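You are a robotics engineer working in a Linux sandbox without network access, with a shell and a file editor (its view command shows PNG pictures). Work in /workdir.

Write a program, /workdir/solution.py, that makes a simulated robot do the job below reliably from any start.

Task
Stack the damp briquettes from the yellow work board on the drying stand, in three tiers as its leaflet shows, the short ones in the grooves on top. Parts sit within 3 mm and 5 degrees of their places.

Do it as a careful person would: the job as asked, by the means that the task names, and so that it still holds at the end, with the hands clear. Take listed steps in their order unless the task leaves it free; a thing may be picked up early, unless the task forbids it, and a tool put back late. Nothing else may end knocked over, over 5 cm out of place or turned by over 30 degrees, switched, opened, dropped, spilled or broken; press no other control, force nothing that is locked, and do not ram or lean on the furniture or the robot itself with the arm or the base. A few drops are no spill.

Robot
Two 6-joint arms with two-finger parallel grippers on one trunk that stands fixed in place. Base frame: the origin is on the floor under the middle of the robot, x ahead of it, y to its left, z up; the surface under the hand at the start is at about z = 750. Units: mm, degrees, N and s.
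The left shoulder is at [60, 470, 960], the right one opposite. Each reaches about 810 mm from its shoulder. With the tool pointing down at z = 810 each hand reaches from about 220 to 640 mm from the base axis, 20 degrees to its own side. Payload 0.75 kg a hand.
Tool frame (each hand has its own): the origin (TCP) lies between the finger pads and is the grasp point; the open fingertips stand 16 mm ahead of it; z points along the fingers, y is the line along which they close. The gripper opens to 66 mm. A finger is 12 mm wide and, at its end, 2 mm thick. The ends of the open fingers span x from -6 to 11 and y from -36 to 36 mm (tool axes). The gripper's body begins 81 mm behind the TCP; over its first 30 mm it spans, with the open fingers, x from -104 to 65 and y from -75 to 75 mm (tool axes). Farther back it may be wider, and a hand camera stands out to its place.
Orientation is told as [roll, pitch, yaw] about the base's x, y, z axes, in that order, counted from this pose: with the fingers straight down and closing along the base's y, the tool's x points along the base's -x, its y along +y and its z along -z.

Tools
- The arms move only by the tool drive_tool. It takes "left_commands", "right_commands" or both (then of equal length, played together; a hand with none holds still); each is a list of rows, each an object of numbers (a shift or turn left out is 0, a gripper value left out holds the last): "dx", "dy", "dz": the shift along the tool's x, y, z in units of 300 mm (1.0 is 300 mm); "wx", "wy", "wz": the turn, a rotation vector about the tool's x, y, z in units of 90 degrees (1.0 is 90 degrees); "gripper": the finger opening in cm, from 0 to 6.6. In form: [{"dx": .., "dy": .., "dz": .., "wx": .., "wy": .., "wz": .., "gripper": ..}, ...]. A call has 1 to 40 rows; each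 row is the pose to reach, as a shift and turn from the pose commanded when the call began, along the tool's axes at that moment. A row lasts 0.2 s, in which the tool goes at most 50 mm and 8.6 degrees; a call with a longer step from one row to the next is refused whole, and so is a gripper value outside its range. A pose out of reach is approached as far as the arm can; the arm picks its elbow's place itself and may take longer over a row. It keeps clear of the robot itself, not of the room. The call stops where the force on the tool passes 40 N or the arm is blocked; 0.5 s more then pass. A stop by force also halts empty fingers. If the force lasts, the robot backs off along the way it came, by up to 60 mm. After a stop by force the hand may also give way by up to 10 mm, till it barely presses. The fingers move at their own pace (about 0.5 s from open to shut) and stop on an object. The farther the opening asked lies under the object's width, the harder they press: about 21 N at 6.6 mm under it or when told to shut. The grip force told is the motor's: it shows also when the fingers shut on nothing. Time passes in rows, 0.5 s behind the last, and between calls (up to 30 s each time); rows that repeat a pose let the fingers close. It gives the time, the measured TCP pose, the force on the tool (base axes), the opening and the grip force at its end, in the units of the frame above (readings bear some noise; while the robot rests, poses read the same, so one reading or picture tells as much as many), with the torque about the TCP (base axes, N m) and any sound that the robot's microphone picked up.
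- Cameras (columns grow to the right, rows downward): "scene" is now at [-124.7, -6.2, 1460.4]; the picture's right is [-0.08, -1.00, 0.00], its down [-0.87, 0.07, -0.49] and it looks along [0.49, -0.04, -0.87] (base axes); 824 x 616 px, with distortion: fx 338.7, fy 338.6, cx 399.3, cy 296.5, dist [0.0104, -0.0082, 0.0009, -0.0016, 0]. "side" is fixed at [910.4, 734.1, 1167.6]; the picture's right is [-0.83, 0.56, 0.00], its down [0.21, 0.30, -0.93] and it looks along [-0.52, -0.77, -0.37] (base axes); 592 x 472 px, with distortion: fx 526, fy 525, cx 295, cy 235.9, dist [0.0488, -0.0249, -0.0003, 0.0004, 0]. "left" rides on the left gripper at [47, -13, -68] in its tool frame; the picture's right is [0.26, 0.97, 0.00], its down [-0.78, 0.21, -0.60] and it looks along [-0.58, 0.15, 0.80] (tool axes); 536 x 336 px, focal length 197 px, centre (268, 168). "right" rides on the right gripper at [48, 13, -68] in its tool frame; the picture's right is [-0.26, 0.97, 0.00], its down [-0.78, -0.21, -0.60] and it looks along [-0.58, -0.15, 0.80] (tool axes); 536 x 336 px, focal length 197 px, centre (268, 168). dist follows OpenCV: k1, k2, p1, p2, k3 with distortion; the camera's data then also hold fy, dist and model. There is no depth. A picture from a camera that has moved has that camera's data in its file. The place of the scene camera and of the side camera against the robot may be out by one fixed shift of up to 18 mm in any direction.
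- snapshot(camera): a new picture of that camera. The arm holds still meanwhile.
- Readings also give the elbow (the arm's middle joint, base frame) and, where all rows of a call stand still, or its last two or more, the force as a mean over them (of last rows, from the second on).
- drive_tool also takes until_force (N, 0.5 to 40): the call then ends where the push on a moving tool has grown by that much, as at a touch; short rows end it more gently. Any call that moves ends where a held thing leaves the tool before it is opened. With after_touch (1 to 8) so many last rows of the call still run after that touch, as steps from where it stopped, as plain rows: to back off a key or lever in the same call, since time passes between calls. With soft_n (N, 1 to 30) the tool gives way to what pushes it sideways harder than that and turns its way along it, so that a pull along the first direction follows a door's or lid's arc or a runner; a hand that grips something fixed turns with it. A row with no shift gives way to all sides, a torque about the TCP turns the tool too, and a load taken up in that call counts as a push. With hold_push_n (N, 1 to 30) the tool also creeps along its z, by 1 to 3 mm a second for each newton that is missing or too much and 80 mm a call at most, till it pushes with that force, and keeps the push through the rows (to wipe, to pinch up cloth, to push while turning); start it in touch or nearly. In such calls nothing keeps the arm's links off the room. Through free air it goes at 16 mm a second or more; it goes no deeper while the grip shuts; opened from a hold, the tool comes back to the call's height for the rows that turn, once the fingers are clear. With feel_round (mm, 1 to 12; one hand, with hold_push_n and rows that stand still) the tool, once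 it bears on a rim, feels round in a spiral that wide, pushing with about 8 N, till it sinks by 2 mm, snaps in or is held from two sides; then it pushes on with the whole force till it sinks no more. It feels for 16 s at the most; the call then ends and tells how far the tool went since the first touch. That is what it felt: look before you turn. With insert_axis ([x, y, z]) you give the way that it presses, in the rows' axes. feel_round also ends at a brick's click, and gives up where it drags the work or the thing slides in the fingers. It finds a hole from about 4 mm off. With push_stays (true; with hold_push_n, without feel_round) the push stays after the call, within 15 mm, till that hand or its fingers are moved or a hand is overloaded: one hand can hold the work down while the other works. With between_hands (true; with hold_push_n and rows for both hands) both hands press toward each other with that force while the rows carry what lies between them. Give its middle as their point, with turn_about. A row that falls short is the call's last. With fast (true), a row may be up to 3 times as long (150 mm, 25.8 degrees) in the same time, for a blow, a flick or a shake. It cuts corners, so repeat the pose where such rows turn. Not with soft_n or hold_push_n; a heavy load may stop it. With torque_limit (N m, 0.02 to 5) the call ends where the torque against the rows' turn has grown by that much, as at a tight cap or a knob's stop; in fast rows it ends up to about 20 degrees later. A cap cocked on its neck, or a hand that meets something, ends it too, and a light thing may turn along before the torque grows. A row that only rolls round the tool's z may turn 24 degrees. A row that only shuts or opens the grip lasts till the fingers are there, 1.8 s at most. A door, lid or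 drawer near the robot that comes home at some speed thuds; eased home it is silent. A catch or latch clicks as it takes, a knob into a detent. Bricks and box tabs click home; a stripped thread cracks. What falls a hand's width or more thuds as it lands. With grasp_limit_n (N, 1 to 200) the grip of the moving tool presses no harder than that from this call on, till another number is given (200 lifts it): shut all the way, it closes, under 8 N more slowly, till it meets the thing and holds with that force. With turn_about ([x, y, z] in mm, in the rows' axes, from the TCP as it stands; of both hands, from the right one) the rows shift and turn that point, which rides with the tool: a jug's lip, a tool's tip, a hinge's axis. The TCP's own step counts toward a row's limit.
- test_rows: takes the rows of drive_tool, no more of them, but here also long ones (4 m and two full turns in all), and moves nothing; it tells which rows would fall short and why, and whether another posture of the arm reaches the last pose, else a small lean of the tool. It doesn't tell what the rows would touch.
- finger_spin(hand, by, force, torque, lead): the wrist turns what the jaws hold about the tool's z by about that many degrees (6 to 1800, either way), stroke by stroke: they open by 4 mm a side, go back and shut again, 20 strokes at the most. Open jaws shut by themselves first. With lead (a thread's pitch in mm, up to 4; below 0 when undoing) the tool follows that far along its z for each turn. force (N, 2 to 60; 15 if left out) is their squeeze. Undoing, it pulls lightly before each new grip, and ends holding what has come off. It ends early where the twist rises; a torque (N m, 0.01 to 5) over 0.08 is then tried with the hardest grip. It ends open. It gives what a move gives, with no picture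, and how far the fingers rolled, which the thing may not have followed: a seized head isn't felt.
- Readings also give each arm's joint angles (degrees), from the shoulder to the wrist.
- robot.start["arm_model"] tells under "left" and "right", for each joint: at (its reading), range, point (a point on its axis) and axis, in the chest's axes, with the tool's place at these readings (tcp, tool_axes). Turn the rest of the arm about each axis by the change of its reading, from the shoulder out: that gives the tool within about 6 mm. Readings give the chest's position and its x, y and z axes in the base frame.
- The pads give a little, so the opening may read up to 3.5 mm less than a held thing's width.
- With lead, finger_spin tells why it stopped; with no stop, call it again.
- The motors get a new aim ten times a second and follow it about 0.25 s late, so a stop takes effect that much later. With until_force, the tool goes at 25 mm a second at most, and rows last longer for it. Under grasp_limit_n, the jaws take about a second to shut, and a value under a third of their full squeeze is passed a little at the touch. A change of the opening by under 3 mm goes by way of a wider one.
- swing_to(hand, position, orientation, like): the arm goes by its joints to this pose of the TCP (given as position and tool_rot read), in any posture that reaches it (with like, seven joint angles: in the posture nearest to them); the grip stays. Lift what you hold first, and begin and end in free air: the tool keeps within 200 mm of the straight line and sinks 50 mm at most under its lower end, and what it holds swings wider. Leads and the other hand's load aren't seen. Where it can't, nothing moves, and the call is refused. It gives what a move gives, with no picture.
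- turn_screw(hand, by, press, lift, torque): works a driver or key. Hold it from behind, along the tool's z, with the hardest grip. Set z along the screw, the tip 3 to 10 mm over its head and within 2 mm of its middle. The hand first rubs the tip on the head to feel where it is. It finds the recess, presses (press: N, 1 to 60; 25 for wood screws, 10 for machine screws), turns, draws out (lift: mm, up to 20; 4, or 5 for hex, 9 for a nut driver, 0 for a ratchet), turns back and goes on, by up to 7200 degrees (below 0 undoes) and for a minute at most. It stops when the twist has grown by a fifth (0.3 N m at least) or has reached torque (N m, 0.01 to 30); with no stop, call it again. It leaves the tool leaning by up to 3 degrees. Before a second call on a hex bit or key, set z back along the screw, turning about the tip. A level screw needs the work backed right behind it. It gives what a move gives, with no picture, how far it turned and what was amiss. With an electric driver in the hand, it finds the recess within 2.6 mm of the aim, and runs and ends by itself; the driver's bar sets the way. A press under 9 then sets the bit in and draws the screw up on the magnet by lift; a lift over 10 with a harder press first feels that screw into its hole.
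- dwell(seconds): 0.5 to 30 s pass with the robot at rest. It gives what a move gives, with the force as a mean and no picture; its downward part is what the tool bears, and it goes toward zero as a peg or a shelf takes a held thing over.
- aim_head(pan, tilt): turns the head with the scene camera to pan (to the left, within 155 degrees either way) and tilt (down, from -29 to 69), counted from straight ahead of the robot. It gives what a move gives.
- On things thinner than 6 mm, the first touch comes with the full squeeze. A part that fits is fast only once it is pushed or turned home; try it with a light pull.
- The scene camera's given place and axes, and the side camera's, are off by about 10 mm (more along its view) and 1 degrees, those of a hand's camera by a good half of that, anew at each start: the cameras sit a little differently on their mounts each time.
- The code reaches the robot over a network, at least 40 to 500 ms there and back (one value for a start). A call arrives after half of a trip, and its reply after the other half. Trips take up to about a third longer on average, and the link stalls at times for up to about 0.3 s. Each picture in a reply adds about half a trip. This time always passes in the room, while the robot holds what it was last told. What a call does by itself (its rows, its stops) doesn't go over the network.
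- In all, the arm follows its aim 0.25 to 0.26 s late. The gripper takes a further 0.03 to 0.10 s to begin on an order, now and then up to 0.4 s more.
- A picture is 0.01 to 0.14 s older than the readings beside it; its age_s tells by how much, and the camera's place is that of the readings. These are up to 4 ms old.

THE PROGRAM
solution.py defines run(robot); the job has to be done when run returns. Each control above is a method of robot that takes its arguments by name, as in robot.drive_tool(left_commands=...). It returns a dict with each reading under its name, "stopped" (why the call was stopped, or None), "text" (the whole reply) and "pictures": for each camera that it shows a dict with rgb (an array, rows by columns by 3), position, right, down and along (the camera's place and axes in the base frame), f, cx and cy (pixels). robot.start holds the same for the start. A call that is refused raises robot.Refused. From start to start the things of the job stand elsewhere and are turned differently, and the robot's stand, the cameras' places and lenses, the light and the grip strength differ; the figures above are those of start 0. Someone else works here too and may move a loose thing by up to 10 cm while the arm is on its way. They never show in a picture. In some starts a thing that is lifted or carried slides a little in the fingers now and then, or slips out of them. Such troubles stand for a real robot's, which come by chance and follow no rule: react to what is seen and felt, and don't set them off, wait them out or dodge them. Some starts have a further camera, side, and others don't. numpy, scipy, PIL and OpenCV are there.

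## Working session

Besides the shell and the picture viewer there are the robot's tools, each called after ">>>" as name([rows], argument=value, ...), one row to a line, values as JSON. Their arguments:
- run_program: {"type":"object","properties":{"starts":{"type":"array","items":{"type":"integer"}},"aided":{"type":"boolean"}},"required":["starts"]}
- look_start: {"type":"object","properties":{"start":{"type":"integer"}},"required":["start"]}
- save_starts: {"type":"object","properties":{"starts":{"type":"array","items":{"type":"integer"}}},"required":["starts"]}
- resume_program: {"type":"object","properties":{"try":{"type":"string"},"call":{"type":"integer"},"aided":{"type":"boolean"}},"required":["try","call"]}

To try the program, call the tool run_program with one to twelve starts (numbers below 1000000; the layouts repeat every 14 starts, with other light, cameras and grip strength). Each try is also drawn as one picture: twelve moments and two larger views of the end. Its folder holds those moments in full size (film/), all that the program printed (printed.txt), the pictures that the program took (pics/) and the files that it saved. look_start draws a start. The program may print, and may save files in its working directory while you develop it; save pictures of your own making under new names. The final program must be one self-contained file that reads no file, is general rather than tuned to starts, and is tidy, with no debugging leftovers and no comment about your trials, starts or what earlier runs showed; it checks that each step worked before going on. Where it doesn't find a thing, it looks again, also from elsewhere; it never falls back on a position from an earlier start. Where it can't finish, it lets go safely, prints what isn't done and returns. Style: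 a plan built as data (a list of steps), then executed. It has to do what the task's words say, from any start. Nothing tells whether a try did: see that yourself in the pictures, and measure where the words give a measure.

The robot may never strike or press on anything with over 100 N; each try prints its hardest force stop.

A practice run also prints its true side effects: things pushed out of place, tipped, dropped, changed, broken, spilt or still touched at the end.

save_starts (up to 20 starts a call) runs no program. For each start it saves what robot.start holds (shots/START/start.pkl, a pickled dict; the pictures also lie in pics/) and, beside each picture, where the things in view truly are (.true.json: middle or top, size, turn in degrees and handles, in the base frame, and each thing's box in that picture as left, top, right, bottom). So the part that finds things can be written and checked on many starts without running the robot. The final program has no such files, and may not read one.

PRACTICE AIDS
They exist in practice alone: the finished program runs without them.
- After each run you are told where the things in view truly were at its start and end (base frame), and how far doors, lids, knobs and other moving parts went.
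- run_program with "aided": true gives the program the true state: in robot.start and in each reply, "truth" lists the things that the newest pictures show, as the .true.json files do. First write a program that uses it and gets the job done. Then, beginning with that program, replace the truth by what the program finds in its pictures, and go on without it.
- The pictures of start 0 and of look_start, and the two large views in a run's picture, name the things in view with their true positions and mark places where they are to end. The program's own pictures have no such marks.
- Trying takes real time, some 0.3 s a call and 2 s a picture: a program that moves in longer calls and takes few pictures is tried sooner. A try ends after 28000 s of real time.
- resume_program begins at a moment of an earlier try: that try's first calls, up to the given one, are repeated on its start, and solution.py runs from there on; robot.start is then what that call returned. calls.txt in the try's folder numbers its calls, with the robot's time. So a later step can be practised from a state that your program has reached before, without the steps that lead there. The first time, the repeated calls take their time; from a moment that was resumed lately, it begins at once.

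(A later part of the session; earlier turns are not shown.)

```bash
cd /workdir && sed -n 400,900p solution.py
```

```text
    """How far each edge point moves across itself for each mm and degree of a step in that frame."""
    local = apply(inverse(view.pose), edges.point)
    lateral = edges.across * view.f / local[:, 2:]
    pull = np.c_[lateral, -(lateral * local[:, :2]).sum(1) / local[:, 2]] @ view.pose[:3, :3].T @ frame[:3, :3]
    return np.c_[pull, np.radians(np.cross(apply(inverse(frame), edges.point), pull))]


def best_guess(strength, rates, span, tries=1500):
    """The step (in standard deviations), of many drawn at random, that lays the most edge points on edges."""
    rng, lines = np.random.default_rng(0), np.arange(len(rates))[:, None]
    mean = np.zeros(6)
    for shrink, blur in ((1.0, max(3.0, span / 7)), (0.4, max(2.0, span / 14)), (0.15, 1.2)):
        wide = cv2.GaussianBlur(strength.astype(np.float32), (0, 1), blur)
        steps = mean + shrink * rng.standard_normal((tries, 6))
        steps[0] = mean
        index = np.round(rates @ steps.T).astype(int) + span
        score = (wide[lines, np.clip(index, 0, 2 * span)] * (np.abs(index - span) <= span)).mean(0)
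        mean = steps[np.argmax(score * np.exp(-0.01 * (steps ** 2).sum(1)))]
    return mean


def align(view, bodies, doubt, pivot):
    """The rough step of the camera, in the frame pivot, that lays the bodies' coloured areas on their colours."""
    pixels = np.mgrid[0:view.limits[0]:9, 0:view.limits[1]:9].reshape(2, -1).T
    distance, material, _, _ = view.cast(bodies, pixels)
    areas = [(view.likeness(m) * (view.likeness(COAL) < 0),
              view.pose[:3, 3] + view.rays(pixels[material == m]) * distance[material == m, None])
             for m in (BLUE, WOOD, YELLOW, ORANGE) if (material == m).any()]
    rng, root = np.random.default_rng(0), np.linalg.cholesky(doubt)
    mean, spread = np.zeros(6), np.eye(6)
    for blur in (6, 5, 4, 3, 2, 2):
        draws = rng.multivariate_normal(mean, spread, 600)
        back = pivot @ inverse(step_pose(draws @ root.T)) @ inverse(pivot)
        score = -4 * (draws ** 2).sum(1)
        for image, points in areas:
            seen = view.project(apply(back, points))
            score += (view.sample(cv2.GaussianBlur(image, (0, 0), blur), seen) * view.shows(seen)).sum(1)
        best = draws[np.argsort(-score)[:40]]
        mean, spread = best.mean(0), 1.5 * np.cov(best.T)
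    return root @ mean


def fit(view, bodies, wanted, doubt=None, pivot=None, riders=(), spans=(14, 6, 4)):
    """Move the camera and the wanted bodies that have slack till their edges match the picture.

    The camera steps in the frame pivot, as far as the covariance doubt allows, and the riders go with it.
    Each wanted body is told the share of its edge points that found an edge.
    Returns the camera's step and its covariance."""
    movers = [b for b in wanted if b.slack is not None]
    roots = [np.zeros((6, 6)) if doubt is None else np.linalg.cholesky(doubt + 1e-8 * np.eye(6))]
    roots += [np.diag(b.slack) for b in movers]
    total, normal = np.zeros(6 * len(roots)), np.eye(6 * len(roots))
    pivot = view.pose if pivot is None else pivot
    for body in wanted:
        body.support, body.seen = 0.0, 0
    for span in spans:
        edges = visible_edges(view, bodies, wanted)
        if len(edges.body) < 6:
            break
        strength, exact = edge_evidence(view, edges, span)
        rides = np.isin(edges.body, [bodies.index(b) for b in riders])
        rates = [-pixel_rates(view, edges, pivot) * ~rides[:, None]]
        rates += [pixel_rates(view, edges, b.pose @ b.pivot) * (edges.body == bodies.index(b))[:, None] for b in movers]
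        rates, step = np.hstack([r @ root for r, root in zip(rates, roots)]), np.zeros(len(total))
        for block in range(0, len(total), 6) if span > 8 else ():
            part = slice(block, block + 6)
            rows = np.flatnonzero(np.abs(rates[:, part]).sum(1) > 0.3)
            if len(rows) > 5:
                moved = np.round(rates[rows] @ step).astype(int)[:, None] + np.arange(2 * span + 1)
                seen = np.take_along_axis(strength[rows], np.clip(moved, 0, 2 * span), 1)
                step[part] = best_guess(seen, rates[rows, part], span)
        offsets, lines = np.arange(-span, span + 1), np.arange(len(rates))
        for width in (3.5, 2.5, 2.0, 1.5) if span > 4 else (2.0, 1.5, 1.2):
            predicted = rates @ step
            pick = (strength ** 2 * np.exp(-(offsets - predicted[:, None]) ** 2 / (8 * width ** 2))).argmax(1)
            wish, trust = exact[lines, pick], strength[lines, pick]
            weight = trust ** 2 / (1 + ((wish - predicted) / width) ** 2) ** 2 / 4
            normal = rates.T @ (rates * weight[:, None]) + np.eye(len(total))
            step = np.linalg.solve(normal, rates.T @ (weight * wish) - total)
        total += step
        carried = pivot @ step_pose(roots[0] @ step[:6]) @ inverse(pivot)
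        view.pose, pivot = carried @ view.pose, carried @ pivot
        for body in riders:
            body.pose = carried @ body.pose
        for k, body in enumerate(movers, 1):
            body.pose = body.pose @ body.pivot @ step_pose(roots[k] @ step[6 * k:6 * k + 6]) @ inverse(body.pivot)
        matched = (trust > 0.3) & (np.abs(wish - rates @ step) < 2)
        for body in wanted:
            votes = (edges.body == bodies.index(body)) * np.where(edges.sides[:, 0] == edges.sides[:, 1], 0.4, 1)
            body.seen = float(votes.sum())
            body.support = float(votes @ matched / body.seen) if body.seen else 0.0
    return roots[0] @ total[:6], roots[0] @ inverse(normal)[:6, :6] @ roots[0].T


def choose(view, bodies, part, rivals, spans=(10, 5, 4), lead=0.0):
    """Let a fitted part take the shape and pose of a rival, if the picture bears that out better by this lead."""
    def score(body):
        return (2 * body.support - 1) * body.seen

    for rival in rivals:
        fit(view, [b for b in bodies if b is not part] + [rival], [rival], spans=spans)
    best = max(rivals, key=score)
    if score(best) > score(part) + lead:
        part.shape, part.pose, part.support, part.seen = best.shape, best.pose, best.support, best.seen


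# ---------------------------------------------------------------- searching a picture for shapes

Find = namedtuple("Find", "score fill crowd shape pose")


def window(image, low, shape):
    """A part of an image, filled up with zeros where it sticks out."""
    move = np.float32([[1, 0, -low[0]], [0, 1, -low[1]]])
    return cv2.warpAffine(image, move, (int(shape[1]), int(shape[0])), flags=cv2.INTER_NEAREST)


def blank(view, image, body, grow=1):
    """Count the pixels of a body as unknown."""
    patch, low = view.outline(body.shape, body.pose)
    image[window(cv2.dilate(patch, None, iterations=grow), -low, image.shape) > 0] = 0


class Template:
    """The outline of a shape at a pose, to be slid over the picture by up to reach mm."""

    def __init__(self, view, shape, place, reach):
        self.view, self.shape, self.pose = view, shape, place
        self.middle = apply(place, shape.corners.mean(0))
        steps = view.project(self.middle + np.array([0 * X, X, Y]))
        steps = steps[1:] - steps[0]
        self.slide = np.ceil(reach * np.abs(steps).max(0)).astype(int).clip(1, 150)
        self.pixel_area = (size(self.middle - view.pose[:3, 3]) / view.f[0]) ** 2
        inside, self.low = view.outline(shape, place)
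        self.inside = inside.astype(np.float32)
        self.rim = cv2.dilate(self.inside, None, iterations=2) - self.inside

    def best(self, image):
        height, width = self.inside.shape
        area = window(image, self.low - self.slide, (height, width) + 2 * self.slide[::-1])
        _, score, _, (column, row) = cv2.minMaxLoc(cv2.matchTemplate(area, self.inside - self.rim, cv2.TM_CCORR))
        under = area[row:row + height, column:column + width]
        fill, crowd = ((under * part).sum() / (part.sum() + 1) for part in (self.inside, self.rim))
        pixel = self.view.project(self.middle) + (column, row) - self.slide
        moved = self.view.onto(pixel[None], self.middle[2])[0] - self.middle
        return Find(score * self.pixel_area, fill, crowd, self.shape, shifted(self.pose, moved))


def search(view, image, guesses, reach, least_fill):
    """Explain what the image marks by shapes near the guesses (shape, pose), the best match first."""
    templates = [Template(view, shape, place, reach) for shape, place in guesses]
    found, before = [], -1
    while templates and len(found) > before:
        before, scores = len(found), np.array([t.best(image).score for t in templates])
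        while scores.max() > 0:
            k = scores.argmax()
            find = templates[k].best(image)
            if find.score < scores[k] - 1e-3:
                scores[k] = find.score
            elif find.fill < least_fill or find.crowd > 0:
                scores[k] = 0
            else:
                found.append(Template(view, find.shape, find.pose, 8).best(image))
                blank(view, image, found[-1])
    return found


def blob_middles(view, image, height):
    """The middles of the patches that the image marks, at that height, the largest first."""
    marked = cv2.morphologyEx((image > 0).astype(np.uint8), cv2.MORPH_CLOSE, np.ones((9, 9), np.uint8))
    _, _, stats, middles = cv2.connectedComponentsWithStats(cv2.erode(marked, None))
    order = 1 + np.argsort(-stats[1:, cv2.CC_STAT_AREA])
    return view.onto(middles[order], height)


def find_one(view, image, shape, height, headings, near, within):
    """The best match of a large flat-standing shape to one of the largest marked patches near a point."""
    finds, lift = [], shape.corners.mean(0)
    for middle in [m for m in blob_middles(view, image, height + lift[2]) if size(m[:2] - near[:2]) < within][:3]:
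        places = [pose(middle - turn(Z, a) @ lift, turn(Z, a)) for a in headings]
        find = max((Template(view, shape, p, 60).best(image) for p in places), key=lambda f: f.score)
        for spread in (6, 2):
            places = [find.pose @ turned(Z, a) for a in np.linspace(-spread, spread, 5)]
            find = max((Template(view, shape, p, 20).best(image) for p in places), key=lambda f: f.score)
        finds.append(find)
    return max(finds, key=lambda f: f.score, default=None)


class Grain:
    """The mottled surface of a held briquette. It stays put in the hand's pictures unless the briquette slides."""

    REACH = 14

    def __init__(self, view, part, fingers):
        patch, low = view.outline(part.shape, part.pose)
        mask = cv2.erode(patch, np.ones((15, 15), np.uint8)).astype(np.float32)
        mask = window(mask, -low, view.rgb.shape)
        for body in fingers:
            blank(view, mask, body, grow=6)
        self.low, self.mask = low, window(mask, low, patch.shape)
        self.pattern = window(self.of(view), low, patch.shape)

    @staticmethod
    def of(view):
        light = np.log(view.rgb.sum(-1) + 30)
        return (cv2.GaussianBlur(light, (0, 0), 1) - cv2.GaussianBlur(light, (0, 0), 3)).clip(-0.04, 0.04)

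    def has_moved(self, view):
        area = window(self.of(view), self.low - self.REACH, np.add(self.mask.shape, 2 * self.REACH))
        match = np.nan_to_num(cv2.matchTemplate(area, self.pattern, cv2.TM_CCORR_NORMED, mask=self.mask))
        return size(np.subtract(cv2.minMaxLoc(match)[3], self.REACH)) > 2.5


# ---------------------------------------------------------------- an arm's kinematics, and the errors of its readings

STRAIGHTEST = 16.0     # the elbow stays bent by at least this much
JOINT_AXES = np.array([Z, Y, Y, Z, Y, Z])


class Linkage:
    """Waist, shoulder, elbow and a three-joint wrist. With all joints at zero the arm would point straight up."""

    def __init__(self, start, hand):
        model = start["arm_model"][hand]
        real = [i for i, axis in enumerate(model["axis"]) if any(axis)]
        chest = pose(start["chest position"], np.array(start["chest axes"], float).T)
        _, self.shoulder, elbow, _, wrist, _ = apply(chest, np.array(model["point"])[real])
        tool = chest @ pose(model["tcp"], np.array(model["tool_axes"]).T)
        self.upper, self.fore, self.hand = size(elbow - self.shoulder), size(wrist - elbow), size(tool[:3, 3] - wrist)
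        zeros = (self.solve(tool) - np.array(model["at"])[real]) * JOINT_AXES[:, 1]
        self.low, self.high = np.array(model["range"])[real].T + zeros

    def links(self, joints):
        """The pose of the far end of each link. The last one is the tool's."""
        T, links = pose(self.shoulder), []
        for k, length in enumerate((0, self.upper, self.fore, 0, 0, self.hand)):
            T = T @ turned(JOINT_AXES[k], joints[..., k]) @ pose(length * Z)
            links.append(T)
        return links

    def forward(self, joints):
        return self.links(joints)[-1]

    def solve(self, T, straightest=0.0):
        """The joints for a pose of the tool. Where that is too far, the wrist stops short of it."""
        x, y, z = np.moveaxis(T[..., :3, 3] - self.hand * T[..., :3, 2] - self.shoulder, -1, 0)
        cosine = (x * x + y * y + z * z - self.upper ** 2 - self.fore ** 2) / (2 * self.upper * self.fore)
        waist, elbow = np.arctan2(y, x), np.arccos(np.clip(cosine, -1, np.cos(np.radians(straightest))))
        shoulder = (np.arctan2(np.hypot(x, y), z)
                    - np.arctan2(self.fore * np.sin(elbow), self.upper + self.fore * np.cos(elbow)))
        M = turn(Y, -np.degrees(shoulder + elbow)) @ turn(Z, -np.degrees(waist)) @ T[..., :3, :3]
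        wrist = (np.arctan2(M[..., 1, 2], M[..., 0, 2]), np.arccos(np.clip(M[..., 2, 2], -1, 1)),
                 np.arctan2(M[..., 2, 1], -M[..., 2, 0]))
        return np.degrees(np.stack([waist, shoulder, elbow, *wrist], -1))

    def spare(self, joints):
        """How far the joint nearest to an end of its range is from that end."""
        return np.minimum(joints - self.low, self.high - joints).min(-1)

    @staticmethod
    def loads(joints):
        """How hard gravity turns each joint, as a share of the most that it could."""
        _, shoulder, elbow, roll, pitch, _ = np.moveaxis(np.radians(joints), -1, 0)
        out, up = np.sin(shoulder + elbow), np.cos(shoulder + elbow)
        return np.stack([0 * out, (np.sin(shoulder) + out) / 2, out, -out * np.sin(roll) * np.sin(pitch),
                         out * np.cos(roll) * np.cos(pitch) + up * np.sin(pitch), 0 * out], -1)

    def divide(self, corners, mm, degrees):
        """Postures from the first to the last of these, in steps of the tool no longer than that."""
        path = [corners[0]]
        for a, b in zip(corners[:-1], corners[1:]):
            tools = self.forward(np.linspace(a, b, 9))
            steps = np.linalg.norm(step_between(tools[:-1], tools[1:]).reshape(-1, 2, 3), axis=-1)
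            path += list(np.linspace(a, b, 2 + int(8 * (steps / (mm, degrees)).max()))[1:])


class Calibration:
    """Where the tool truly is in the world for given joint readings, learnt from pictures by a Kalman filter."""

    SPREAD = np.array([0.7, 0.7, 0.5, 1.6, 1.8, 2.6,       # the joints' zeros
                       0.0, 0.3, 0.9, 1.1, 1.0, 0.0,       # how far they give under load
                       15., 15., 6.0, 0.5, 0.5, 1.0,       # the robot against the world frame, about MIDDLE
                       0.8, 0.8, 0.8, 0.3, 0.3, 0.3,       # the tool against the wrist
                       0.9, 0.9, 0.9, 0.2, 0.2, 0.2])      # the rest, which holds only nearby
    MIDDLE = pose((400, 0, BOARD_TOP))

    def __init__(self, linkage):
        self.linkage, self.errors, self.doubt = linkage, np.zeros(30), np.diag(self.SPREAD ** 2)

    def split(self, errors):
        zeros, give, base, hand, rest = np.split(errors, 5, -1)
        return zeros, give, self.MIDDLE @ step_pose(base) @ inverse(self.MIDDLE), step_pose(hand + rest)

    def links(self, joints, errors=None):
        zeros, give, base, hand = self.split(self.errors if errors is None else errors)
        links = [base @ T for T in self.linkage.links(joints + zeros + give * self.linkage.loads(joints))]
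        return links[:-1] + [links[-1] @ hand]

    def forward(self, joints, errors=None):
        return self.links(joints, errors)[-1]

    def solve(self, T):
        zeros, give, base, hand = self.split(self.errors)
        bent = self.linkage.solve(inverse(base) @ T @ inverse(hand), STRAIGHTEST + zeros[2] + give[2]) - zeros
        return bent - give * self.linkage.loads(bent - give * self.linkage.loads(bent))

    def rates(self, joints):
        """How the tool steps along its own axes for a unit of each error."""
        nudged = self.forward(joints, self.errors + np.eye(30) * 1e-3)
        return step_of(inverse(self.forward(joints)) @ nudged).T / 1e-3

    def tool_doubt(self, joints):
        rates = self.rates(joints)
        return rates @ self.doubt @ rates.T

    def correct(self, joints, step, doubt_left):
        """Take in that the tool was seen that step away from where it was believed to be."""
        before = self.tool_doubt(joints)
        gain = self.doubt @ self.rates(joints).T @ inverse(before)
        self.errors = self.errors + gain @ step
        self.doubt = self.doubt - gain @ (before - doubt_left) @ gain.T

    def age(self, mm):
        """The tool has gone so far, and what held nearby fades."""
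        keep = np.r_[np.ones(24), np.full(6, np.exp(-mm / 300))]
        fresh = 1 - keep ** 2 + np.r_[np.zeros(24), np.full(6, 0.05)]
        self.errors, self.doubt = self.errors * keep, self.doubt * np.outer(keep, keep) + np.diag(fresh * self.SPREAD ** 2)


# ---------------------------------------------------------------- driving an arm

ROW_KEYS, ROW_UNITS = ("dx", "dy", "dz", "wx", "wy", "wz"), np.array([300, 300, 300, 90, 90, 90])
OPEN = 66.0
# A joint's reading less its aim, after turning forward and after turning back: unloaded, and the rise at full load.
LAGS = np.array([[-0.15, -0.25, -0.3, -0.15, -0.2, -0.15], [0.15, -0.1, 0.25, 0.15, 0.2, 0.15]])
SAGS = np.array([[0, 0.8, 0.4, 0.5, 0.25, 0], [0, 2.7, 0.6, 0.5, 0.25, 0]])
LAG_SPREAD = np.array([0.3, 0.8, 0.7, 0.6, 0.6, 0.5])


class Arm:
    """One arm, with its camera and what it holds. Friction is met by aiming each joint past its goal."""

    def __init__(self, robot, name):
        self.robot, self.name = robot, name
        self.linkage = Linkage(robot.start, name)
        self.calibration = Calibration(self.linkage)
        self.lags = LAGS.copy()
        self.held = self.in_hand = self.grip_used = self.grain = self.joints = None
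        self.mishaps = []     # poses of the tool that led to trouble
        self.read(robot.start)
        self.aim = self.linkage.forward(self.joints)
        self.mount = inverse(self.aim) @ View(robot.start["pictures"][name]).pose

    @property
    def tool(self):
        return self.calibration.forward(self.joints)

    def fingers(self):
        return [Body(FINGERS[side], self.tool @ pose(Y * side * self.width / 2)) for side in (-1, 1)]

    def read(self, reply):
        axes = Rotation.from_euler("xyz", reply[self.name + "_tool_rot"], degrees=True).as_matrix() @ DOWN
        reading = pose(reply[self.name + "_position"], axes)
        if self.joints is not None:
            step = step_between(self.linkage.forward(self.joints), reading)
            self.calibration.age(size(step[:3]) + 3 * size(step[3:]))
        self.joints, self.width = self.linkage.solve(reading), reply[self.name + "_gripper_width"]
        if self.held is not None:
            self.held.pose = self.tool @ self.in_hand
            if self.width < 5:
                self.held = None

    def send(self, aims, opening=None, **options):
        """Run through these poses, given as the robot would read them. Tells why it was stopped, if it was."""
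        rows = [dict(zip(ROW_KEYS, map(float, step / ROW_UNITS))) for step in step_of(inverse(self.aim) @ aims)]
        if opening is not None:
            rows[0]["gripper"] = min(opening, OPEN) / 10
        reply = self.robot.drive_tool(**{self.name + "_commands": rows}, **options)
        self.aim = aims[-1]
        self.read(reply)
        return reply["stopped"]

    def aim_for(self, joints, sense=0):
        """What to aim at so that the joints come to rest there, turning forward (1), back (-1) or left at ease (0)."""
        forward, back = self.lags + SAGS * self.linkage.loads(joints)
        return joints - (forward + back) / 2 - sense * (forward - back) / 2

    def take_aim(self):
        """Make the pose that the robot commands known again. Only for free air."""
        aim = self.linkage.forward(self.aim_for(self.joints))
        angles = Rotation.from_matrix(aim[:3, :3] @ DOWN).as_euler("xyz", degrees=True)
        with contextlib.suppress(self.robot.Refused):
            self.read(self.robot.swing_to(hand=self.name, position=aim[:3, 3].tolist(), orientation=angles.tolist()))
            self.aim = aim

    def follow(self, aims, opening=None, **options):
        """Run through these aims for the joints. After a stop, rise clear and give up."""
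        aims, held = self.linkage.divide([self.linkage.solve(self.aim), *aims], 48, 8.3)[1:], self.held
        for part in np.array_split(aims, 1 + len(aims) // 21):
            stopped = self.send(self.linkage.forward(part), opening, **options)
            stopped = stopped or (self.held is not held and "its fingers are empty")
            if stopped:
                self.aim = self.linkage.forward(self.joints)
                self.send(shifted(self.aim, np.outer([25, 50], Z)))
                self.take_aim()
                raise Trouble(f"the {self.name} arm was stopped: {stopped}")

    def drive(self, path, opening=None, free=True):
        """Lead the joints through these postures. In free air, learn how far they lag behind their aims."""
        path = np.clip(path, self.linkage.low + 1, self.linkage.high - 1)
        steps = np.diff([self.joints, *path], axis=0)
        if np.abs(steps).max() > 45:
            raise Trouble(f"the {self.name} wrist would flip over")
        sense, aims = np.zeros(6), []
        for joints, step in zip(path, steps):
            sense = np.where(np.abs(step) > 0.01, np.sign(step), sense)
            aims.append(self.aim_for(joints, sense))
        self.follow(aims + aims[-1:], opening)
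        if np.abs(self.joints - path[-1]).max() > 5:
            self.take_aim()
            raise Trouble(f"the {self.name} arm did not get where it was sent")
        if free:
            surprise = (self.joints - path[-1]) * np.abs(sense)
            self.lags += surprise * np.where([sense > 0, sense < 0], 0.35, 0.1)
            self.lags = self.lags.clip(LAGS - LAG_SPREAD, LAGS + LAG_SPREAD)

    def travel(self, corners, opening=None):
        """Go through these postures, easing off at the end."""
        path = self.linkage.divide([self.joints, *corners], 42, 7.5)
        self.drive([*path[1:-1], *(path[-1] + (path[-2] - path[-1]) * share for share in (0.35, 0.08, 0))], opening)

    def glide(self, T, pace=10.0, free=True):
        """Go to a pose in a straight line, pace mm a row."""
        here = self.tool
        step = step_of(inverse(here) @ T)
        rows = 1 + int(max(size(step[:3]), 3 * size(step[3:])) / pace)
        shares = np.r_[np.arange(1, rows), rows - 0.25, rows] / rows
        self.drive(self.calibration.solve(here @ step_pose(np.outer(shares, step))), free=free)

    def settle(self, T, tolerance, tries=3):
        """Trim the pose till it is within the tolerance of T, sparing the joints with most friction."""
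        for _ in range(tries):
            miss = step_between(self.tool, T) / tolerance
            if np.abs(miss).max() <= 1:
                return
            ease = np.array([1.0, 0.4, 0.4, 1.0, 1.0, 1.0])
            nudged = self.calibration.forward(self.joints + np.diag(ease) * 1e-3)
            rates = (step_between(self.tool, nudged) / 1e-3 / tolerance).T
            change = ease * np.linalg.solve(rates.T @ rates + 0.5 * np.eye(6), rates.T @ miss)
            self.drive([self.joints + np.where(np.abs(change) > 0.025, change, 0)])

    def grip(self, opening, force=200):
        """Move the fingers, with the joints left at ease."""
        self.follow([self.aim_for(self.joints)] * (3 if opening else 6), opening, grasp_limit_n=force)

    def snapshot(self):
        view = View(self.robot.snapshot(camera=self.name)["pictures"][self.name])
        view.pose = self.tool @ self.mount
        return view


# ---------------------------------------------------------------- what lies where

COUNTS = {LONG: 12, SHORT: 3, RAIL: 4}
ON_FEET = np.eye(4)
ON_SIDE = pose((0, -35, 13), turn(X, -90))       # a rail that lies on its side, in the frame of its footprint
FLAT = np.array([5, 5, 0.01, 0.01, 0.01, 3])     # slack of a thing that can only slide about
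SEARCHED_MARGIN = 190                            # parts are looked for up to this far off the board


def upright(body):
    """Whether a part rests the way it is to be stacked."""
    return body.pose[2, 2] > 0.9 if body.shape is RAIL else abs(body.pose[2, 0]) < 0.5


class World:
    """The fixtures and the parts, as far as they have been seen."""

    def __init__(self, view):
        yellow, orange = view.likeness(YELLOW), view.likeness(ORANGE)
        board = find_one(view, np.maximum(yellow, 0) - np.maximum(orange, 0), BOARD, BOARD_TOP,
                         range(-90, 90, 10), near=np.array([450, 0]), within=400)
        if board is None or board.fill < 0.15:
            raise Trouble("the work board is not in view")
        self.board, self.platform = Body(BOARD, board.pose), Body(PLATFORM, pose())
        self.table, self.stand = Body(TABLE, self.find_table(view)), Body(STAND, self.find_stand(view))
        self.clutter, self.parts = [], []
        self.last_seen = {shape: [] for shape in COUNTS}     # where parts were before they went missing
        self.mirages = []                                    # where a closer look showed nothing
        for _ in range(2):
            self.level(view, (24, 10, 5), 2.5)
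            self.clutter = self.find_clutter(view)
        self.survey(view)
        self.level(view, (5, 4), 1)

    @property
    def bodies(self):
        return [self.stand, self.board, self.table, self.platform] + self.clutter + self.parts

    def loose(self, shape=None):
```

```bash
cd /workdir && sed -n 900,1330p solution.py
```

```text
    def loose(self, shape=None):
        return [p for p in self.parts if p.place is None and shape in (None, p.shape)]

    def missing(self, shape):
        return COUNTS[shape] - sum(p.shape is shape for p in self.parts)

    def forget(self, part):
        self.parts.remove(part)
        self.last_seen[part.shape].append(part.at)

    def find_table(self, view):
        """The middle of the table's near edge, or of where the table begins to show."""
        edges = self.board.pose @ pose([(-BOARD_HALF[0] - x, 0, TABLE_TOP - BOARD_TOP) for x in range(0, 200, 4)])
        lines = view.project(apply(edges, np.outer(range(-300, 301, 20), Y)))
        bare = (view.sample(view.likeness(ORANGE), lines) > 0).mean(1) > 0.15
        return edges[np.flatnonzero(bare).max(initial=0)]

    def find_stand(self, view):
        image = np.maximum(view.likeness(BLUE), 0) - np.maximum(view.likeness(YELLOW), 0)
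        stand = find_one(view, image, STAND, BOARD_TOP, range(-180, 0, 10), near=self.board.at, within=250)
        if stand is None or stand.fill < 0.1:
            raise Trouble("the drying stand is not in view")
        return stand.pose

    def level(self, view, spans, scale):
        """Set the camera's height and tilt by the board and what stands on it."""
        self.board.slack = self.stand.slack = FLAT * scale
        self.give_slack(self.parts)
        fit(view, self.bodies, [self.stand, self.board] + self.parts, np.diag([0, 0, 6, 0.6, 0.6, 0]) ** 2 * scale ** 2,
            pose(self.board.at), spans=spans)
        self.board.slack = self.stand.slack = None
        self.table.pose = self.find_table(view)

    def find_clutter(self, view):
        """The leaflet, and a bin at each end of the board where there is no bare table."""
        clutter, orange = [], view.likeness(ORANGE)
        for side in (-1, 1):
            strip = apply(self.board.pose, [(x, side * (BOARD_HALF[1] + y), -9) for x in range(-150, 151, 30)
                                            for y in (40, 70, 100)])
            if (view.sample(orange, view.project(strip)[None]) > 0).mean() < 0.1:
                clutter.append(Body(BIN, self.board.pose @ pose((0, side * (BOARD_HALF[1] + 160), TABLE_TOP - BOARD_TOP))))
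        white = view.likeness(WHITE)
        white[:] = np.maximum(white, 0) - np.maximum(orange, 0) * 2
        leaflet = find_one(view, white, LEAFLET, TABLE_TOP, range(-60, 61, 10), near=self.board.at, within=900)
        return clutter + ([Body(LEAFLET, leaflet.pose)] if leaflet is not None and leaflet.fill > 0.4 else [])

    def over_board(self, points, margin=0.0):
        return (np.abs(apply(inverse(self.board.pose), points)[..., :2]) < BOARD_HALF + margin).all(-1)

    def resting(self, shape, spot, angle, stance=ON_FEET):
        """The pose of a part that rests on the board, on the table or across the board's edge."""
        along = np.array([-PEG_AT, PEG_AT]) if shape is RAIL else np.linspace(-1, 1, 9) * shape.corners[:, 0].max()
        level = pose((*spot[:2], 0), turn(Z, angle))
        ground = np.where(self.over_board(apply(level, np.outer(along, X))), BOARD_TOP, TABLE_TOP)
        slopes = np.linspace(-0.25, 0.25, 51)
        heights = (ground - np.outer(slopes, along)).max(1) + np.abs(slopes)
        k = heights.argmin()
        lean = pose((0, 0, heights[k] + (0 if shape is RAIL else RADIUS)), turn(Y, -np.degrees(slopes[k])))
        return level @ lean @ stance

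    def give_slack(self, parts):
        """Loose parts may slide; at the board's edge they may also lean."""
        for part in parts:
            corners = apply(part.pose, part.shape.hull.corners)
            at_edge = self.over_board(corners, 6).any() and not self.over_board(corners).all()
            rise, lean = (2.5, 4) if at_edge or self.on_stand(part) else (0.4, 0.4)
            part.pivot = pose()
            if part.place is not None:
                part.slack = np.array([0.7, 0.7, 0.7, 0.5, 0.3, 0.3] if part.shape is RAIL else [2, 2, 0.5, 0.01, 0.5, 2])
            elif part.shape is not RAIL:
                part.slack = np.array([4, 4, rise, 0.01, lean, 4])
            elif upright(part):
                part.slack = np.array([4, 4, rise, lean, lean / 4, 2])
            else:
                part.slack = np.array([4, rise, 4, lean + 2, 2, lean / 4])
        return parts

    def unexplained(self, view, material, others):
        """Where the picture shows this material, other than on things that are known."""
        image = view.likeness(material)
        for body in others:
            if body.shape not in (BOARD, TABLE):
                blank(view, image, body)
        return image

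    def spots(self, view, image, height, pitch):
        """Points of a grid over the work area round which the image marks something."""
        far = BOARD_HALF + SEARCHED_MARGIN
        grid = np.mgrid[-far[0]:far[0]:pitch, -far[1]:far[1]:pitch].reshape(2, -1).T
        grid = apply(self.board.pose, np.c_[grid, np.full(len(grid), height)])
        pixels = view.project(grid[:, None] + np.mgrid[-4:5, -4:5, 0:1].reshape(3, -1).T * pitch / 8)
        solid = cv2.erode((image > 0).astype(np.float32), None)
        return grid[(view.sample(solid, pixels) * view.shows(pixels)).sum(1) > 2]

    def settled(self, view, find, stance):
        """A found part, moved along the line of sight to where it can rest."""
        middle = find.shape.corners.mean(0)
        pixel = view.project(apply(find.pose, middle))[None]
        above = apply(stance, middle)[2] + (0 if find.shape is RAIL else RADIUS)
        spot = view.onto(pixel, BOARD_TOP + above)[0]
        if not self.over_board(spot):
            spot = view.onto(pixel, TABLE_TOP + above)[0]
        spot -= turn(Z, heading(find.pose)) @ apply(stance, middle)
        return Body(find.shape, self.resting(find.shape, spot, heading(find.pose), stance))

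    def on_stand(self, part):
        """Whether a part lies on the stand or on the stack, in its place or not."""
        return (np.abs(apply(inverse(self.stand.pose), part.at)[:2]) < STAND.corners[:, :2].max(0)).all()

    def in_work_area(self, points):
        beyond = np.maximum(np.abs(apply(inverse(self.board.pose), points)[..., :2]) - BOARD_HALF, 0)
        return (np.linalg.norm(beyond, axis=-1) < SEARCHED_MARGIN) & (apply(inverse(self.table.pose), points)[..., 0] > 0)

    def has_room(self, part):
        """Whether a part would not stick deep in something that is known."""
        others = [b for b in self.bodies if b is not part and b.shape not in (BOARD, TABLE, LEAFLET)]
        return (gaps(apply(part.pose, part.shape.probes), others) < -4).mean() < 0.08

    def admit(self, view, finds, stances, covers):
        """Fit new finds to the picture's edges, each in the stance that suits it best, and keep those that match."""
        new = [self.settled(view, find, stances[0]) for find in finds]
        if new:
            fit(view, self.bodies + covers + new, self.give_slack(new), spans=(10, 5, 4))
        for part, find in zip(new, finds):
            if len(stances) > 1:
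                twins = [self.settled(view, find, stance) for stance in stances]
                choose(view, self.bodies + covers, part, self.give_slack(twins))
                part.twins = [twin.pose for twin in twins]
            doubted = any(size(part.at - spot) < 20 for spot in self.mirages)
            clear = part.support > (0.62 if part.shape is RAIL else 0.75) and part.seen > (40 if doubted else 8)
            if clear and self.in_work_area(part.at) and self.has_room(part):
                self.parts.append(part)

    def discover(self, view, shapes, material, headings, stances, covers):
        """Add the parts of these shapes that the picture shows and that are not yet known."""
        image = self.unexplained(view, material, self.bodies + covers)
        guesses = [(shape, self.resting(shape, spot, angle, stances[0]))
                   for spot in self.spots(view, image, RADIUS, 70) for shape in shapes for angle in headings]
        self.admit(view, search(view, image, guesses, 40, 0.45), stances, covers)

    def discover_standing_rails(self, view, covers):
        """Add a rail between each two pegs, dark reddish spots on wood, that have wood between them."""
        wood = self.unexplained(view, WOOD, self.bodies + covers)
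        width = int(22 * view.f[0] / size(view.pose[:3, 3] - self.stand.at)) | 1
        green, disc = view.rgb[..., 1], cv2.getStructuringElement(cv2.MORPH_ELLIPSE, (width, width))
        dip = cv2.GaussianBlur(cv2.morphologyEx(green, cv2.MORPH_CLOSE, disc) - green, (0, 0), width / 8)
        marked = (dip == cv2.dilate(dip, disc)) & (dip > 0.3 * green) & (tint_of(view.rgb)[..., 0] > 0.07)
        marked &= cv2.blur(np.maximum(wood, 0), (width, width)) > 0.15
        pegs = view.onto(np.argwhere(marked)[:, ::-1], BOARD_TOP + TIER + 5)
        templates = []
        for a, b in itertools.combinations(pegs[self.in_work_area(pegs)], 2):
            if abs(size(b - a) - 2 * PEG_AT) < 12:
                angle = np.degrees(np.arctan2(b[1] - a[1], b[0] - a[0]))
                templates.append(Template(view, RAIL, pose((a + b) / 2 - (TIER + 5) * Z, turn(Z, angle)), 3))
        finds = []
        while templates and len(finds) <= self.missing(RAIL):
            find = max((t.best(wood) for t in templates), key=lambda f: f.score)
            if find.fill < 0.1:
                break
            finds.append(find)
            blank(view, wood, find, grow=0)
            templates = [t for t in templates if np.abs(apply(inverse(find.pose), t.pose[:3, 3])[:2] / (200, 22)).max() > 1]
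        self.admit(view, finds, [ON_FEET], covers)

    def survey(self, view, covers=(), held=()):
        """Follow the loose parts, forget those that are gone, and add those that are new."""
        loose, covers = [p for p in self.loose() if not self.on_stand(p) and p not in held], list(covers)
        if loose:
            fit(view, self.bodies + covers, self.give_slack(loose), spans=(6, 4))
        for part in loose:
            if part.support < 0.45 and part.seen > 8:
                self.forget(part)
        self.add_new(view, covers)

    def add_new(self, view, covers):
        if self.missing(RAIL) > 0:
            self.discover_standing_rails(view, covers)
        if self.missing(RAIL) > 0:
            self.discover(view, [RAIL], WOOD, range(-180, 180, 6), [ON_SIDE, ON_FEET], covers)
        self.discover(view, [LONG, SHORT], COAL, range(-90, 90, 12), [ON_FEET], covers)


# ---------------------------------------------------------------- ways to hold a part

# The tool's pose in the part's frame and the fingers' widths, shut and open. Only a firm grip will do for stacking.
Grip = namedtuple("Grip", "pose width opening cost firm", defaults=[True])
PITCHES, ROLLS = range(-60, 61, 15), (0, -12, 12)
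RELEASE_ROOM = 8.0                                 # how far the fingers open to let go
GRAZE = {BOARD: 2.2, TABLE: 2.2, RAIL: 2, LONG: 6, SHORT: 6}     # a finger may be aimed so far into these: they or it give


def grip_pose(point, axes, ahead):
    """The tool with the middle line of its fingers through a point, which lies so far ahead of the TCP."""
    return pose(point, axes @ DOWN) @ pose((-3.8, 0, -ahead))


def side_grips(shifts, cost=0.0):
    """Grips round a briquette. The shallower ones let the hand lean farther sideways, and so reach farther."""
    styles = [(roll, pitch, ahead, opening, extra + abs(roll) / 20) for roll in ROLLS for pitch in PITCHES
              for ahead, opening, extra in ((5, 48, 0), (9, 45, 1), (13, 42, 4))]
    styles += [(side * roll, pitch, ahead, 41, extra) for side in (-1, 1) for pitch in range(-24, 25, 6)
               for roll, ahead, extra in ((10, 15, 12), (10, 17, 15), (6.5, 17.5, 16))]
    return [Grip(grip_pose(X * shift, turn(X, roll) @ turn(Y, pitch), ahead), 2 * RADIUS, opening,
                 cost + (pitch / 50) ** 2 + (shift / (17 if ahead < 15 else 8)) ** 2 + extra, ahead < 15)
            for shift in shifts for roll, pitch, ahead, opening, extra in styles]


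def end_grips():
    """Grips on the two ends of a short briquette."""
    return [Grip(grip_pose(0 * X, turn(X, roll) @ turn(Z, 90), 6), 52, OPEN, 0) for roll in ROLLS]


def beam_grips():
    """Grips on a rail's beam: flat on a tooth, or, to reach farther, leaning on two edges in a notch."""
    flat = [Grip(grip_pose((shift, 0, 52), turn(Y, pitch), ahead), 14, opening, (pitch / 50) ** 2 + (shift / 35) ** 2 + extra)
            for shift in (-NOTCH_PITCH, 0, NOTCH_PITCH) for pitch in PITCHES
            for ahead, opening, extra in ((3, 32, 0), (7, 23, 4))]
    return flat + [Grip(grip_pose((shift, 0, 51), turn(X, roll) @ turn(Y, pitch), 2), 17.5, 40, 4 + (pitch / 50) ** 2, False)
                   for shift in (-NOTCH_PITCH / 2, NOTCH_PITCH / 2) for pitch in PITCHES[1:-1] for roll in (-36, 36)]


def leg_grips():
    """Grips on a rail's leg from under the beam. With these a rail can be turned about its length."""
    return [Grip(grip_pose((PEG_AT, -np.sign(lean) * 3, 20), turn(X, lean) @ turn(Z, spin), 6), 26, 42, 8, False)
            for lean in (-135, -115, -90, -55, -45, 45, 55, 90, 115, 135) for spin in (-90, 90)]


GRIPS = {LONG: side_grips((-30, -15, 0, 15, 30)),
         SHORT: end_grips() + side_grips((0,), 3),
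         RAIL: beam_grips() + leg_grips()}

# A briquette has twelve flat sides and must come to rest on one, so these turns leave it as it is. The first two, a rail.
TURNS = np.array([turned(Z, flip) @ turned(X, roll) for roll in (0, -30, 30, -60, 60) for flip in (0, 180)])
GROOVE_ROLL = 15     # rolled by half a side, a short one bears on its neighbours' edges and does not wedge them apart

# ---------------------------------------------------------------- keeping clear of things

FINGER_POINTS = np.vstack([np.linspace(s.corners[:4], s.corners[4:], 5).reshape(-1, 3) for s in FINGERS[1].solids[:2]]
                          + [[(x, y, z) for x in (-25, 22) for y in (10, 34) for z in (-55, -75)]])
HAND_BALLS = np.array([(x, y, -96, 19) for x in (-16, 16) for y in (-58, -29, 0, 29, 58)]
                      + [(-83, 0, -108, 29), (-50, 0, -112, 25), (52, 0, -75, 26), (0, 0, -135, 36), (0, 0, -180, 42)])


def finger_points(tools, openings):
    points = FINGER_POINTS + Y * np.asarray(openings)[..., None, None] / 2
    return apply(tools, np.concatenate([points, points * (1, -1, 1)], -2))


def arm_balls(arm, joints):
    """Middles and radii of balls that cover the gripper's body and the arm, for each posture."""
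    shoulder, elbow, wrist, _, _, tool = arm.calibration.links(joints)
    limbs = [np.linspace(a[:, :3, 3], b[:, :3, 3], 9, axis=1)[:, 1:] for a, b in ((shoulder, elbow), (elbow, wrist))]
    return np.concatenate([apply(tool, HAND_BALLS[:, :3]), *limbs], 1), np.r_[HAND_BALLS[:, 3], np.full(16, 36)]


def least_gaps(points, bodies, radii=0.0):
    """For each row of points, the least gap."""
    radii = np.broadcast_to(radii, points.shape[:2]).ravel()
    return gaps(points.reshape(-1, 3), bodies, radii, enough=25.0).reshape(points.shape[:2]).min(1)


def hand_points(arm, joints, opening):
    """Points on the fingers and on what they hold, for each posture."""
    tools = arm.calibration.forward(joints)
    held = [] if arm.held is None else [apply(tools @ arm.in_hand, arm.held.shape.probes)]
    return np.concatenate([finger_points(tools, opening)] + held, 1)


def clearance(arm, joints, opening, bodies):
    """For each posture, how far the arm and what it holds are from these bodies."""
    middles, radii = arm_balls(arm, joints)
    return np.minimum(least_gaps(hand_points(arm, joints, opening), bodies), least_gaps(middles, bodies, radii))


def room_below(part, bodies):
    """How far a part could sink before it meets something."""
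    drops, others = np.arange(400), [b for b in bodies if b is not part]
    return drops[np.argmax(least_gaps(apply(shifted(part.pose, -np.outer(drops, Z)), part.shape.probes), others) < 0)]


def strain(arm, joints):
    """How awkward postures are: endless beyond the joints' ranges."""
    _, _, elbow, roll, pitch, spin = np.moveaxis(joints, -1, 0)
    spare = arm.linkage.spare(joints)
    cost = (np.maximum(58 - elbow, 0) / 18) ** 2 + (np.maximum(35 - pitch, 0) / 12) ** 2
    cost += (np.maximum(8 - spare, 0) / 4) ** 2 + (roll / 70) ** 2 + (spin / 150) ** 2
    return np.where((spare > 1) & (elbow > STRAIGHTEST + 3) & (pitch > 14) & (np.abs(roll) < 110), cost, np.inf)


def squint(arm, tools):
    """How poorly the hand's camera looks down on the work from these poses."""
    return (np.maximum(np.degrees(np.arccos(-(tools @ arm.mount)[:, 2, 2])) - 40, 0) / 12) ** 2


def wariness(arm, tools):
    """How much these poses resemble those that led to trouble."""
    scale = np.array([40, 40, 40, 30, 30, 30])
    return sum(3 * np.exp(-((step_between(T, tools) / scale) ** 2).sum(-1)) for T in arm.mishaps if len(tools))


def crowding(arm, tools, openings, bodies):
    """How cramped it is to come to each pose along the fingers. These may graze the ground or a loose part."""
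    count, tools = len(tools), (tools[:, None] @ pose(np.outer([0, -12, -30, -60], Z))).reshape(-1, 4, 4)
    middles, radii = arm_balls(arm, arm.calibration.solve(tools))
    gap = least_gaps(middles, bodies, radii).reshape(count, -1).min(1)
    cost = np.where(gap > 4, np.maximum(14 - gap, 0) / 5, np.inf)
    points = finger_points(tools, np.repeat(openings, 4)).reshape(count, -1, 3)
    leasts = [-GRAZE.get(b.shape, -1) if b.place is None else 1 for b in bodies]
    for least in sorted(set(leasts)):
        left = np.isfinite(cost)
        gap = least_gaps(points[left], [b for b, its in zip(bodies, leasts) if its == least])
        cost[left] += np.where(gap > least, 0.6 * np.maximum(4 - gap, 0), np.inf)
    return cost


def detours(arm, goal):
    """Pairs of postures to go by on the way to the goal: first straight above both ends, then anywhere near them."""
    def raised(joints, height):
        return arm.calibration.solve(shifted(arm.calibration.forward(joints), height * Z)) if height else joints

    for up, down in sorted(itertools.product((0, 30, 60, 100, 150, 210), repeat=2), key=sum):
        yield raised(arm.joints, up), raised(goal, down)
    rng = np.random.default_rng(0)
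    for share in np.linspace(0.3, 1, 200):
        aside = rng.normal((0, -15, 0, 0, 10, 0), (15, 10, 10, 0, 10, 0), (2, 6)) * share * rng.integers(2, size=(2, 1))
        yield np.array([arm.joints, goal]) + aside


def route(arm, goal, bodies, opening, margin=14.0):
    """Postures that lead clear of everything to the goal posture, as low as may be."""
    best, best_lack = None, 6.0
    for first, second in detours(arm, goal):
        corners = np.array([arm.joints, first, second, goal])
        spare = arm.linkage.spare(corners)
        if corners[1:3, 4].min() < 10 or corners[1:3, 2].min() < STRAIGHTEST - 2 or spare.min() < min(3, *spare[::3]):
            continue
        path = arm.linkage.divide(corners, 18, 6)
        gap, moves = clearance(arm, path, opening, bodies), np.diff(hand_points(arm, path, opening), axis=0)
        gone = np.r_[0, np.linalg.norm(moves, axis=-1).max(1).cumsum()]
        lack = (np.minimum(margin, np.minimum(gap[0] + gone / 8, gap[-1] + (gone[-1] - gone) / 8)) - gap).max()
        if lack < 1.5:
            return corners[1:]
        if lack < best_lack:
            best, best_lack = corners[1:], lack
    if best is None:
        raise Trouble(f"the {arm.name} arm has no free way")
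    return best


def viewpoint(arm, point, distance, bodies):
    """An easy posture, well clear of everything, in which the hand's camera sees a point from about that distance."""
    aside = unit(np.cross(Z, arm.linkage.shoulder - point))
    leans, yaws, extras = np.mgrid[0:50:5, -90:91:30, 0:161:40].reshape(3, -1)
    tools = pose(point) @ turned(aside, leans) @ turned(Z, yaws) @ pose(np.outer(distance + extras, Z), DOWN)
    joints = arm.calibration.solve(tools)
    cost = strain(arm, joints) + (leans / 25) ** 2 + extras / 15
    cost[clearance(arm, joints, OPEN, bodies) < 24] = np.inf
    if not np.isfinite(cost.min()):
        raise Trouble(f"the {arm.name} hand's camera cannot be brought there")
    return joints[cost.argmin()]


# ---------------------------------------------------------------- choosing part, hand, grip and stopovers

Hold = namedtuple("Hold", "arm grip turn target")     # the tool is at the target's pose @ turn @ grip.pose
STOPOVER_COST = 4.0


class Options:
    """What it costs to have each hand, with each grip and turn, at each of some resting poses."""

    def __init__(self, targets, ways, bodies, most_roll):
        self.targets, self.ways, self.bodies = targets, ways, bodies
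        in_groove = any(t.shape is SHORT and t.place is not None for t in targets)
        self.turns = turned(X, GROOVE_ROLL * in_groove) @ TURNS[:2 + 4 * int(most_roll / 25)]
        self.grips = self.turns @ np.array([grip.pose for _, grip in ways])[:, None]
        self.openings = np.array([grip.opening for _, grip in ways])
        own = np.zeros(self.grips.shape[:2]) + np.array([grip.cost / 2 for _, grip in ways])[:, None]
        if most_roll:
            roll = np.degrees(np.arctan2(self.grips[..., 1, 2], -self.grips[..., 2, 2]))
            lowest = finger_points(self.grips, self.openings[:, None])[..., 2].min(-1)
            own += np.where((np.abs(roll) < most_roll) & (lowest > -RADIUS - GRAZE[BOARD]), (roll / 25) ** 2, np.inf)
        self.cost = np.tile(own, (len(targets), 1, 1))
        self.cost[np.outer([t.place is not None for t in targets], [not grip.firm for _, grip in ways]) > 0] = np.inf
        for arm in {arm for arm, _ in ways}:
            its = np.isfinite(own) & self.ways_of(arm)
            for cost, target in zip(self.cost, targets):
                tools = target.pose @ self.grips[its]
                awkward = strain(arm, arm.calibration.solve(tools))
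                cost[its] += wariness(arm, tools) + (awkward if target.place is None else 2 * awkward + squint(arm, tools))
        self.known, self.best = np.zeros(self.cost.shape, bool), self.cost.min(2)

    def ways_of(self, arm):
        return np.array([[a is arm] for a, _ in self.ways])

    def hold(self, target, way):
        return Hold(*self.ways[way], self.turns[self.cost[target, way].argmin()], self.targets[target])

    def confirm(self, target, way):
        """Whether the cost of a way is final. If not, add what it costs to get the hand in, also for the next best."""
        arm, body, cost, known = self.ways[way][0], self.targets[target], self.cost[target], self.known[target]
        if known[way, cost[way].argmin()]:
            return True
        rank = np.where(self.ways_of(arm) & ~known, cost, np.inf)
        rank[way] -= 1000
        some = np.unravel_index(np.argsort(rank, axis=None)[:min(30, np.isfinite(rank).sum())], rank.shape)
        cost[some] += crowding(arm, body.pose @ self.grips[some], self.openings[some[0]],
                               [b for b in self.bodies if b is not body])
        known[some], self.best[target] = True, cost.min(1)
        return False


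def cheapest_chain(sources, spots, places):
    """The holds of the cheapest way from a source to a place, with up to two stopovers, and its cost."""
    for _ in range(2000):
        to_go, onward = [places.best.min(0)], []
        for _ in range(2 if spots.targets else 0):
            onward.append((spots.best + to_go[-1]).min(1) + STOPOVER_COST)
            to_go.append(np.minimum(to_go[-1], (spots.best + onward[-1][:, None]).min(0)))
        totals = sources.best + to_go[-1]
        if not np.isfinite(totals.min()):
            break
        source, way = np.unravel_index(totals.argmin(), totals.shape)
        chain = [(sources, source, way)]
        for level in reversed(range(len(onward))):
            if to_go[level + 1][way] < to_go[level][way]:
                spot = (spots.best[:, way] + onward[level]).argmin()
                chain.append((spots, spot, way))
                way = (spots.best[spot] + to_go[level]).argmin()
                chain.append((spots, spot, way))
        chain.append((places, places.best[:, way].argmin(), way))
```

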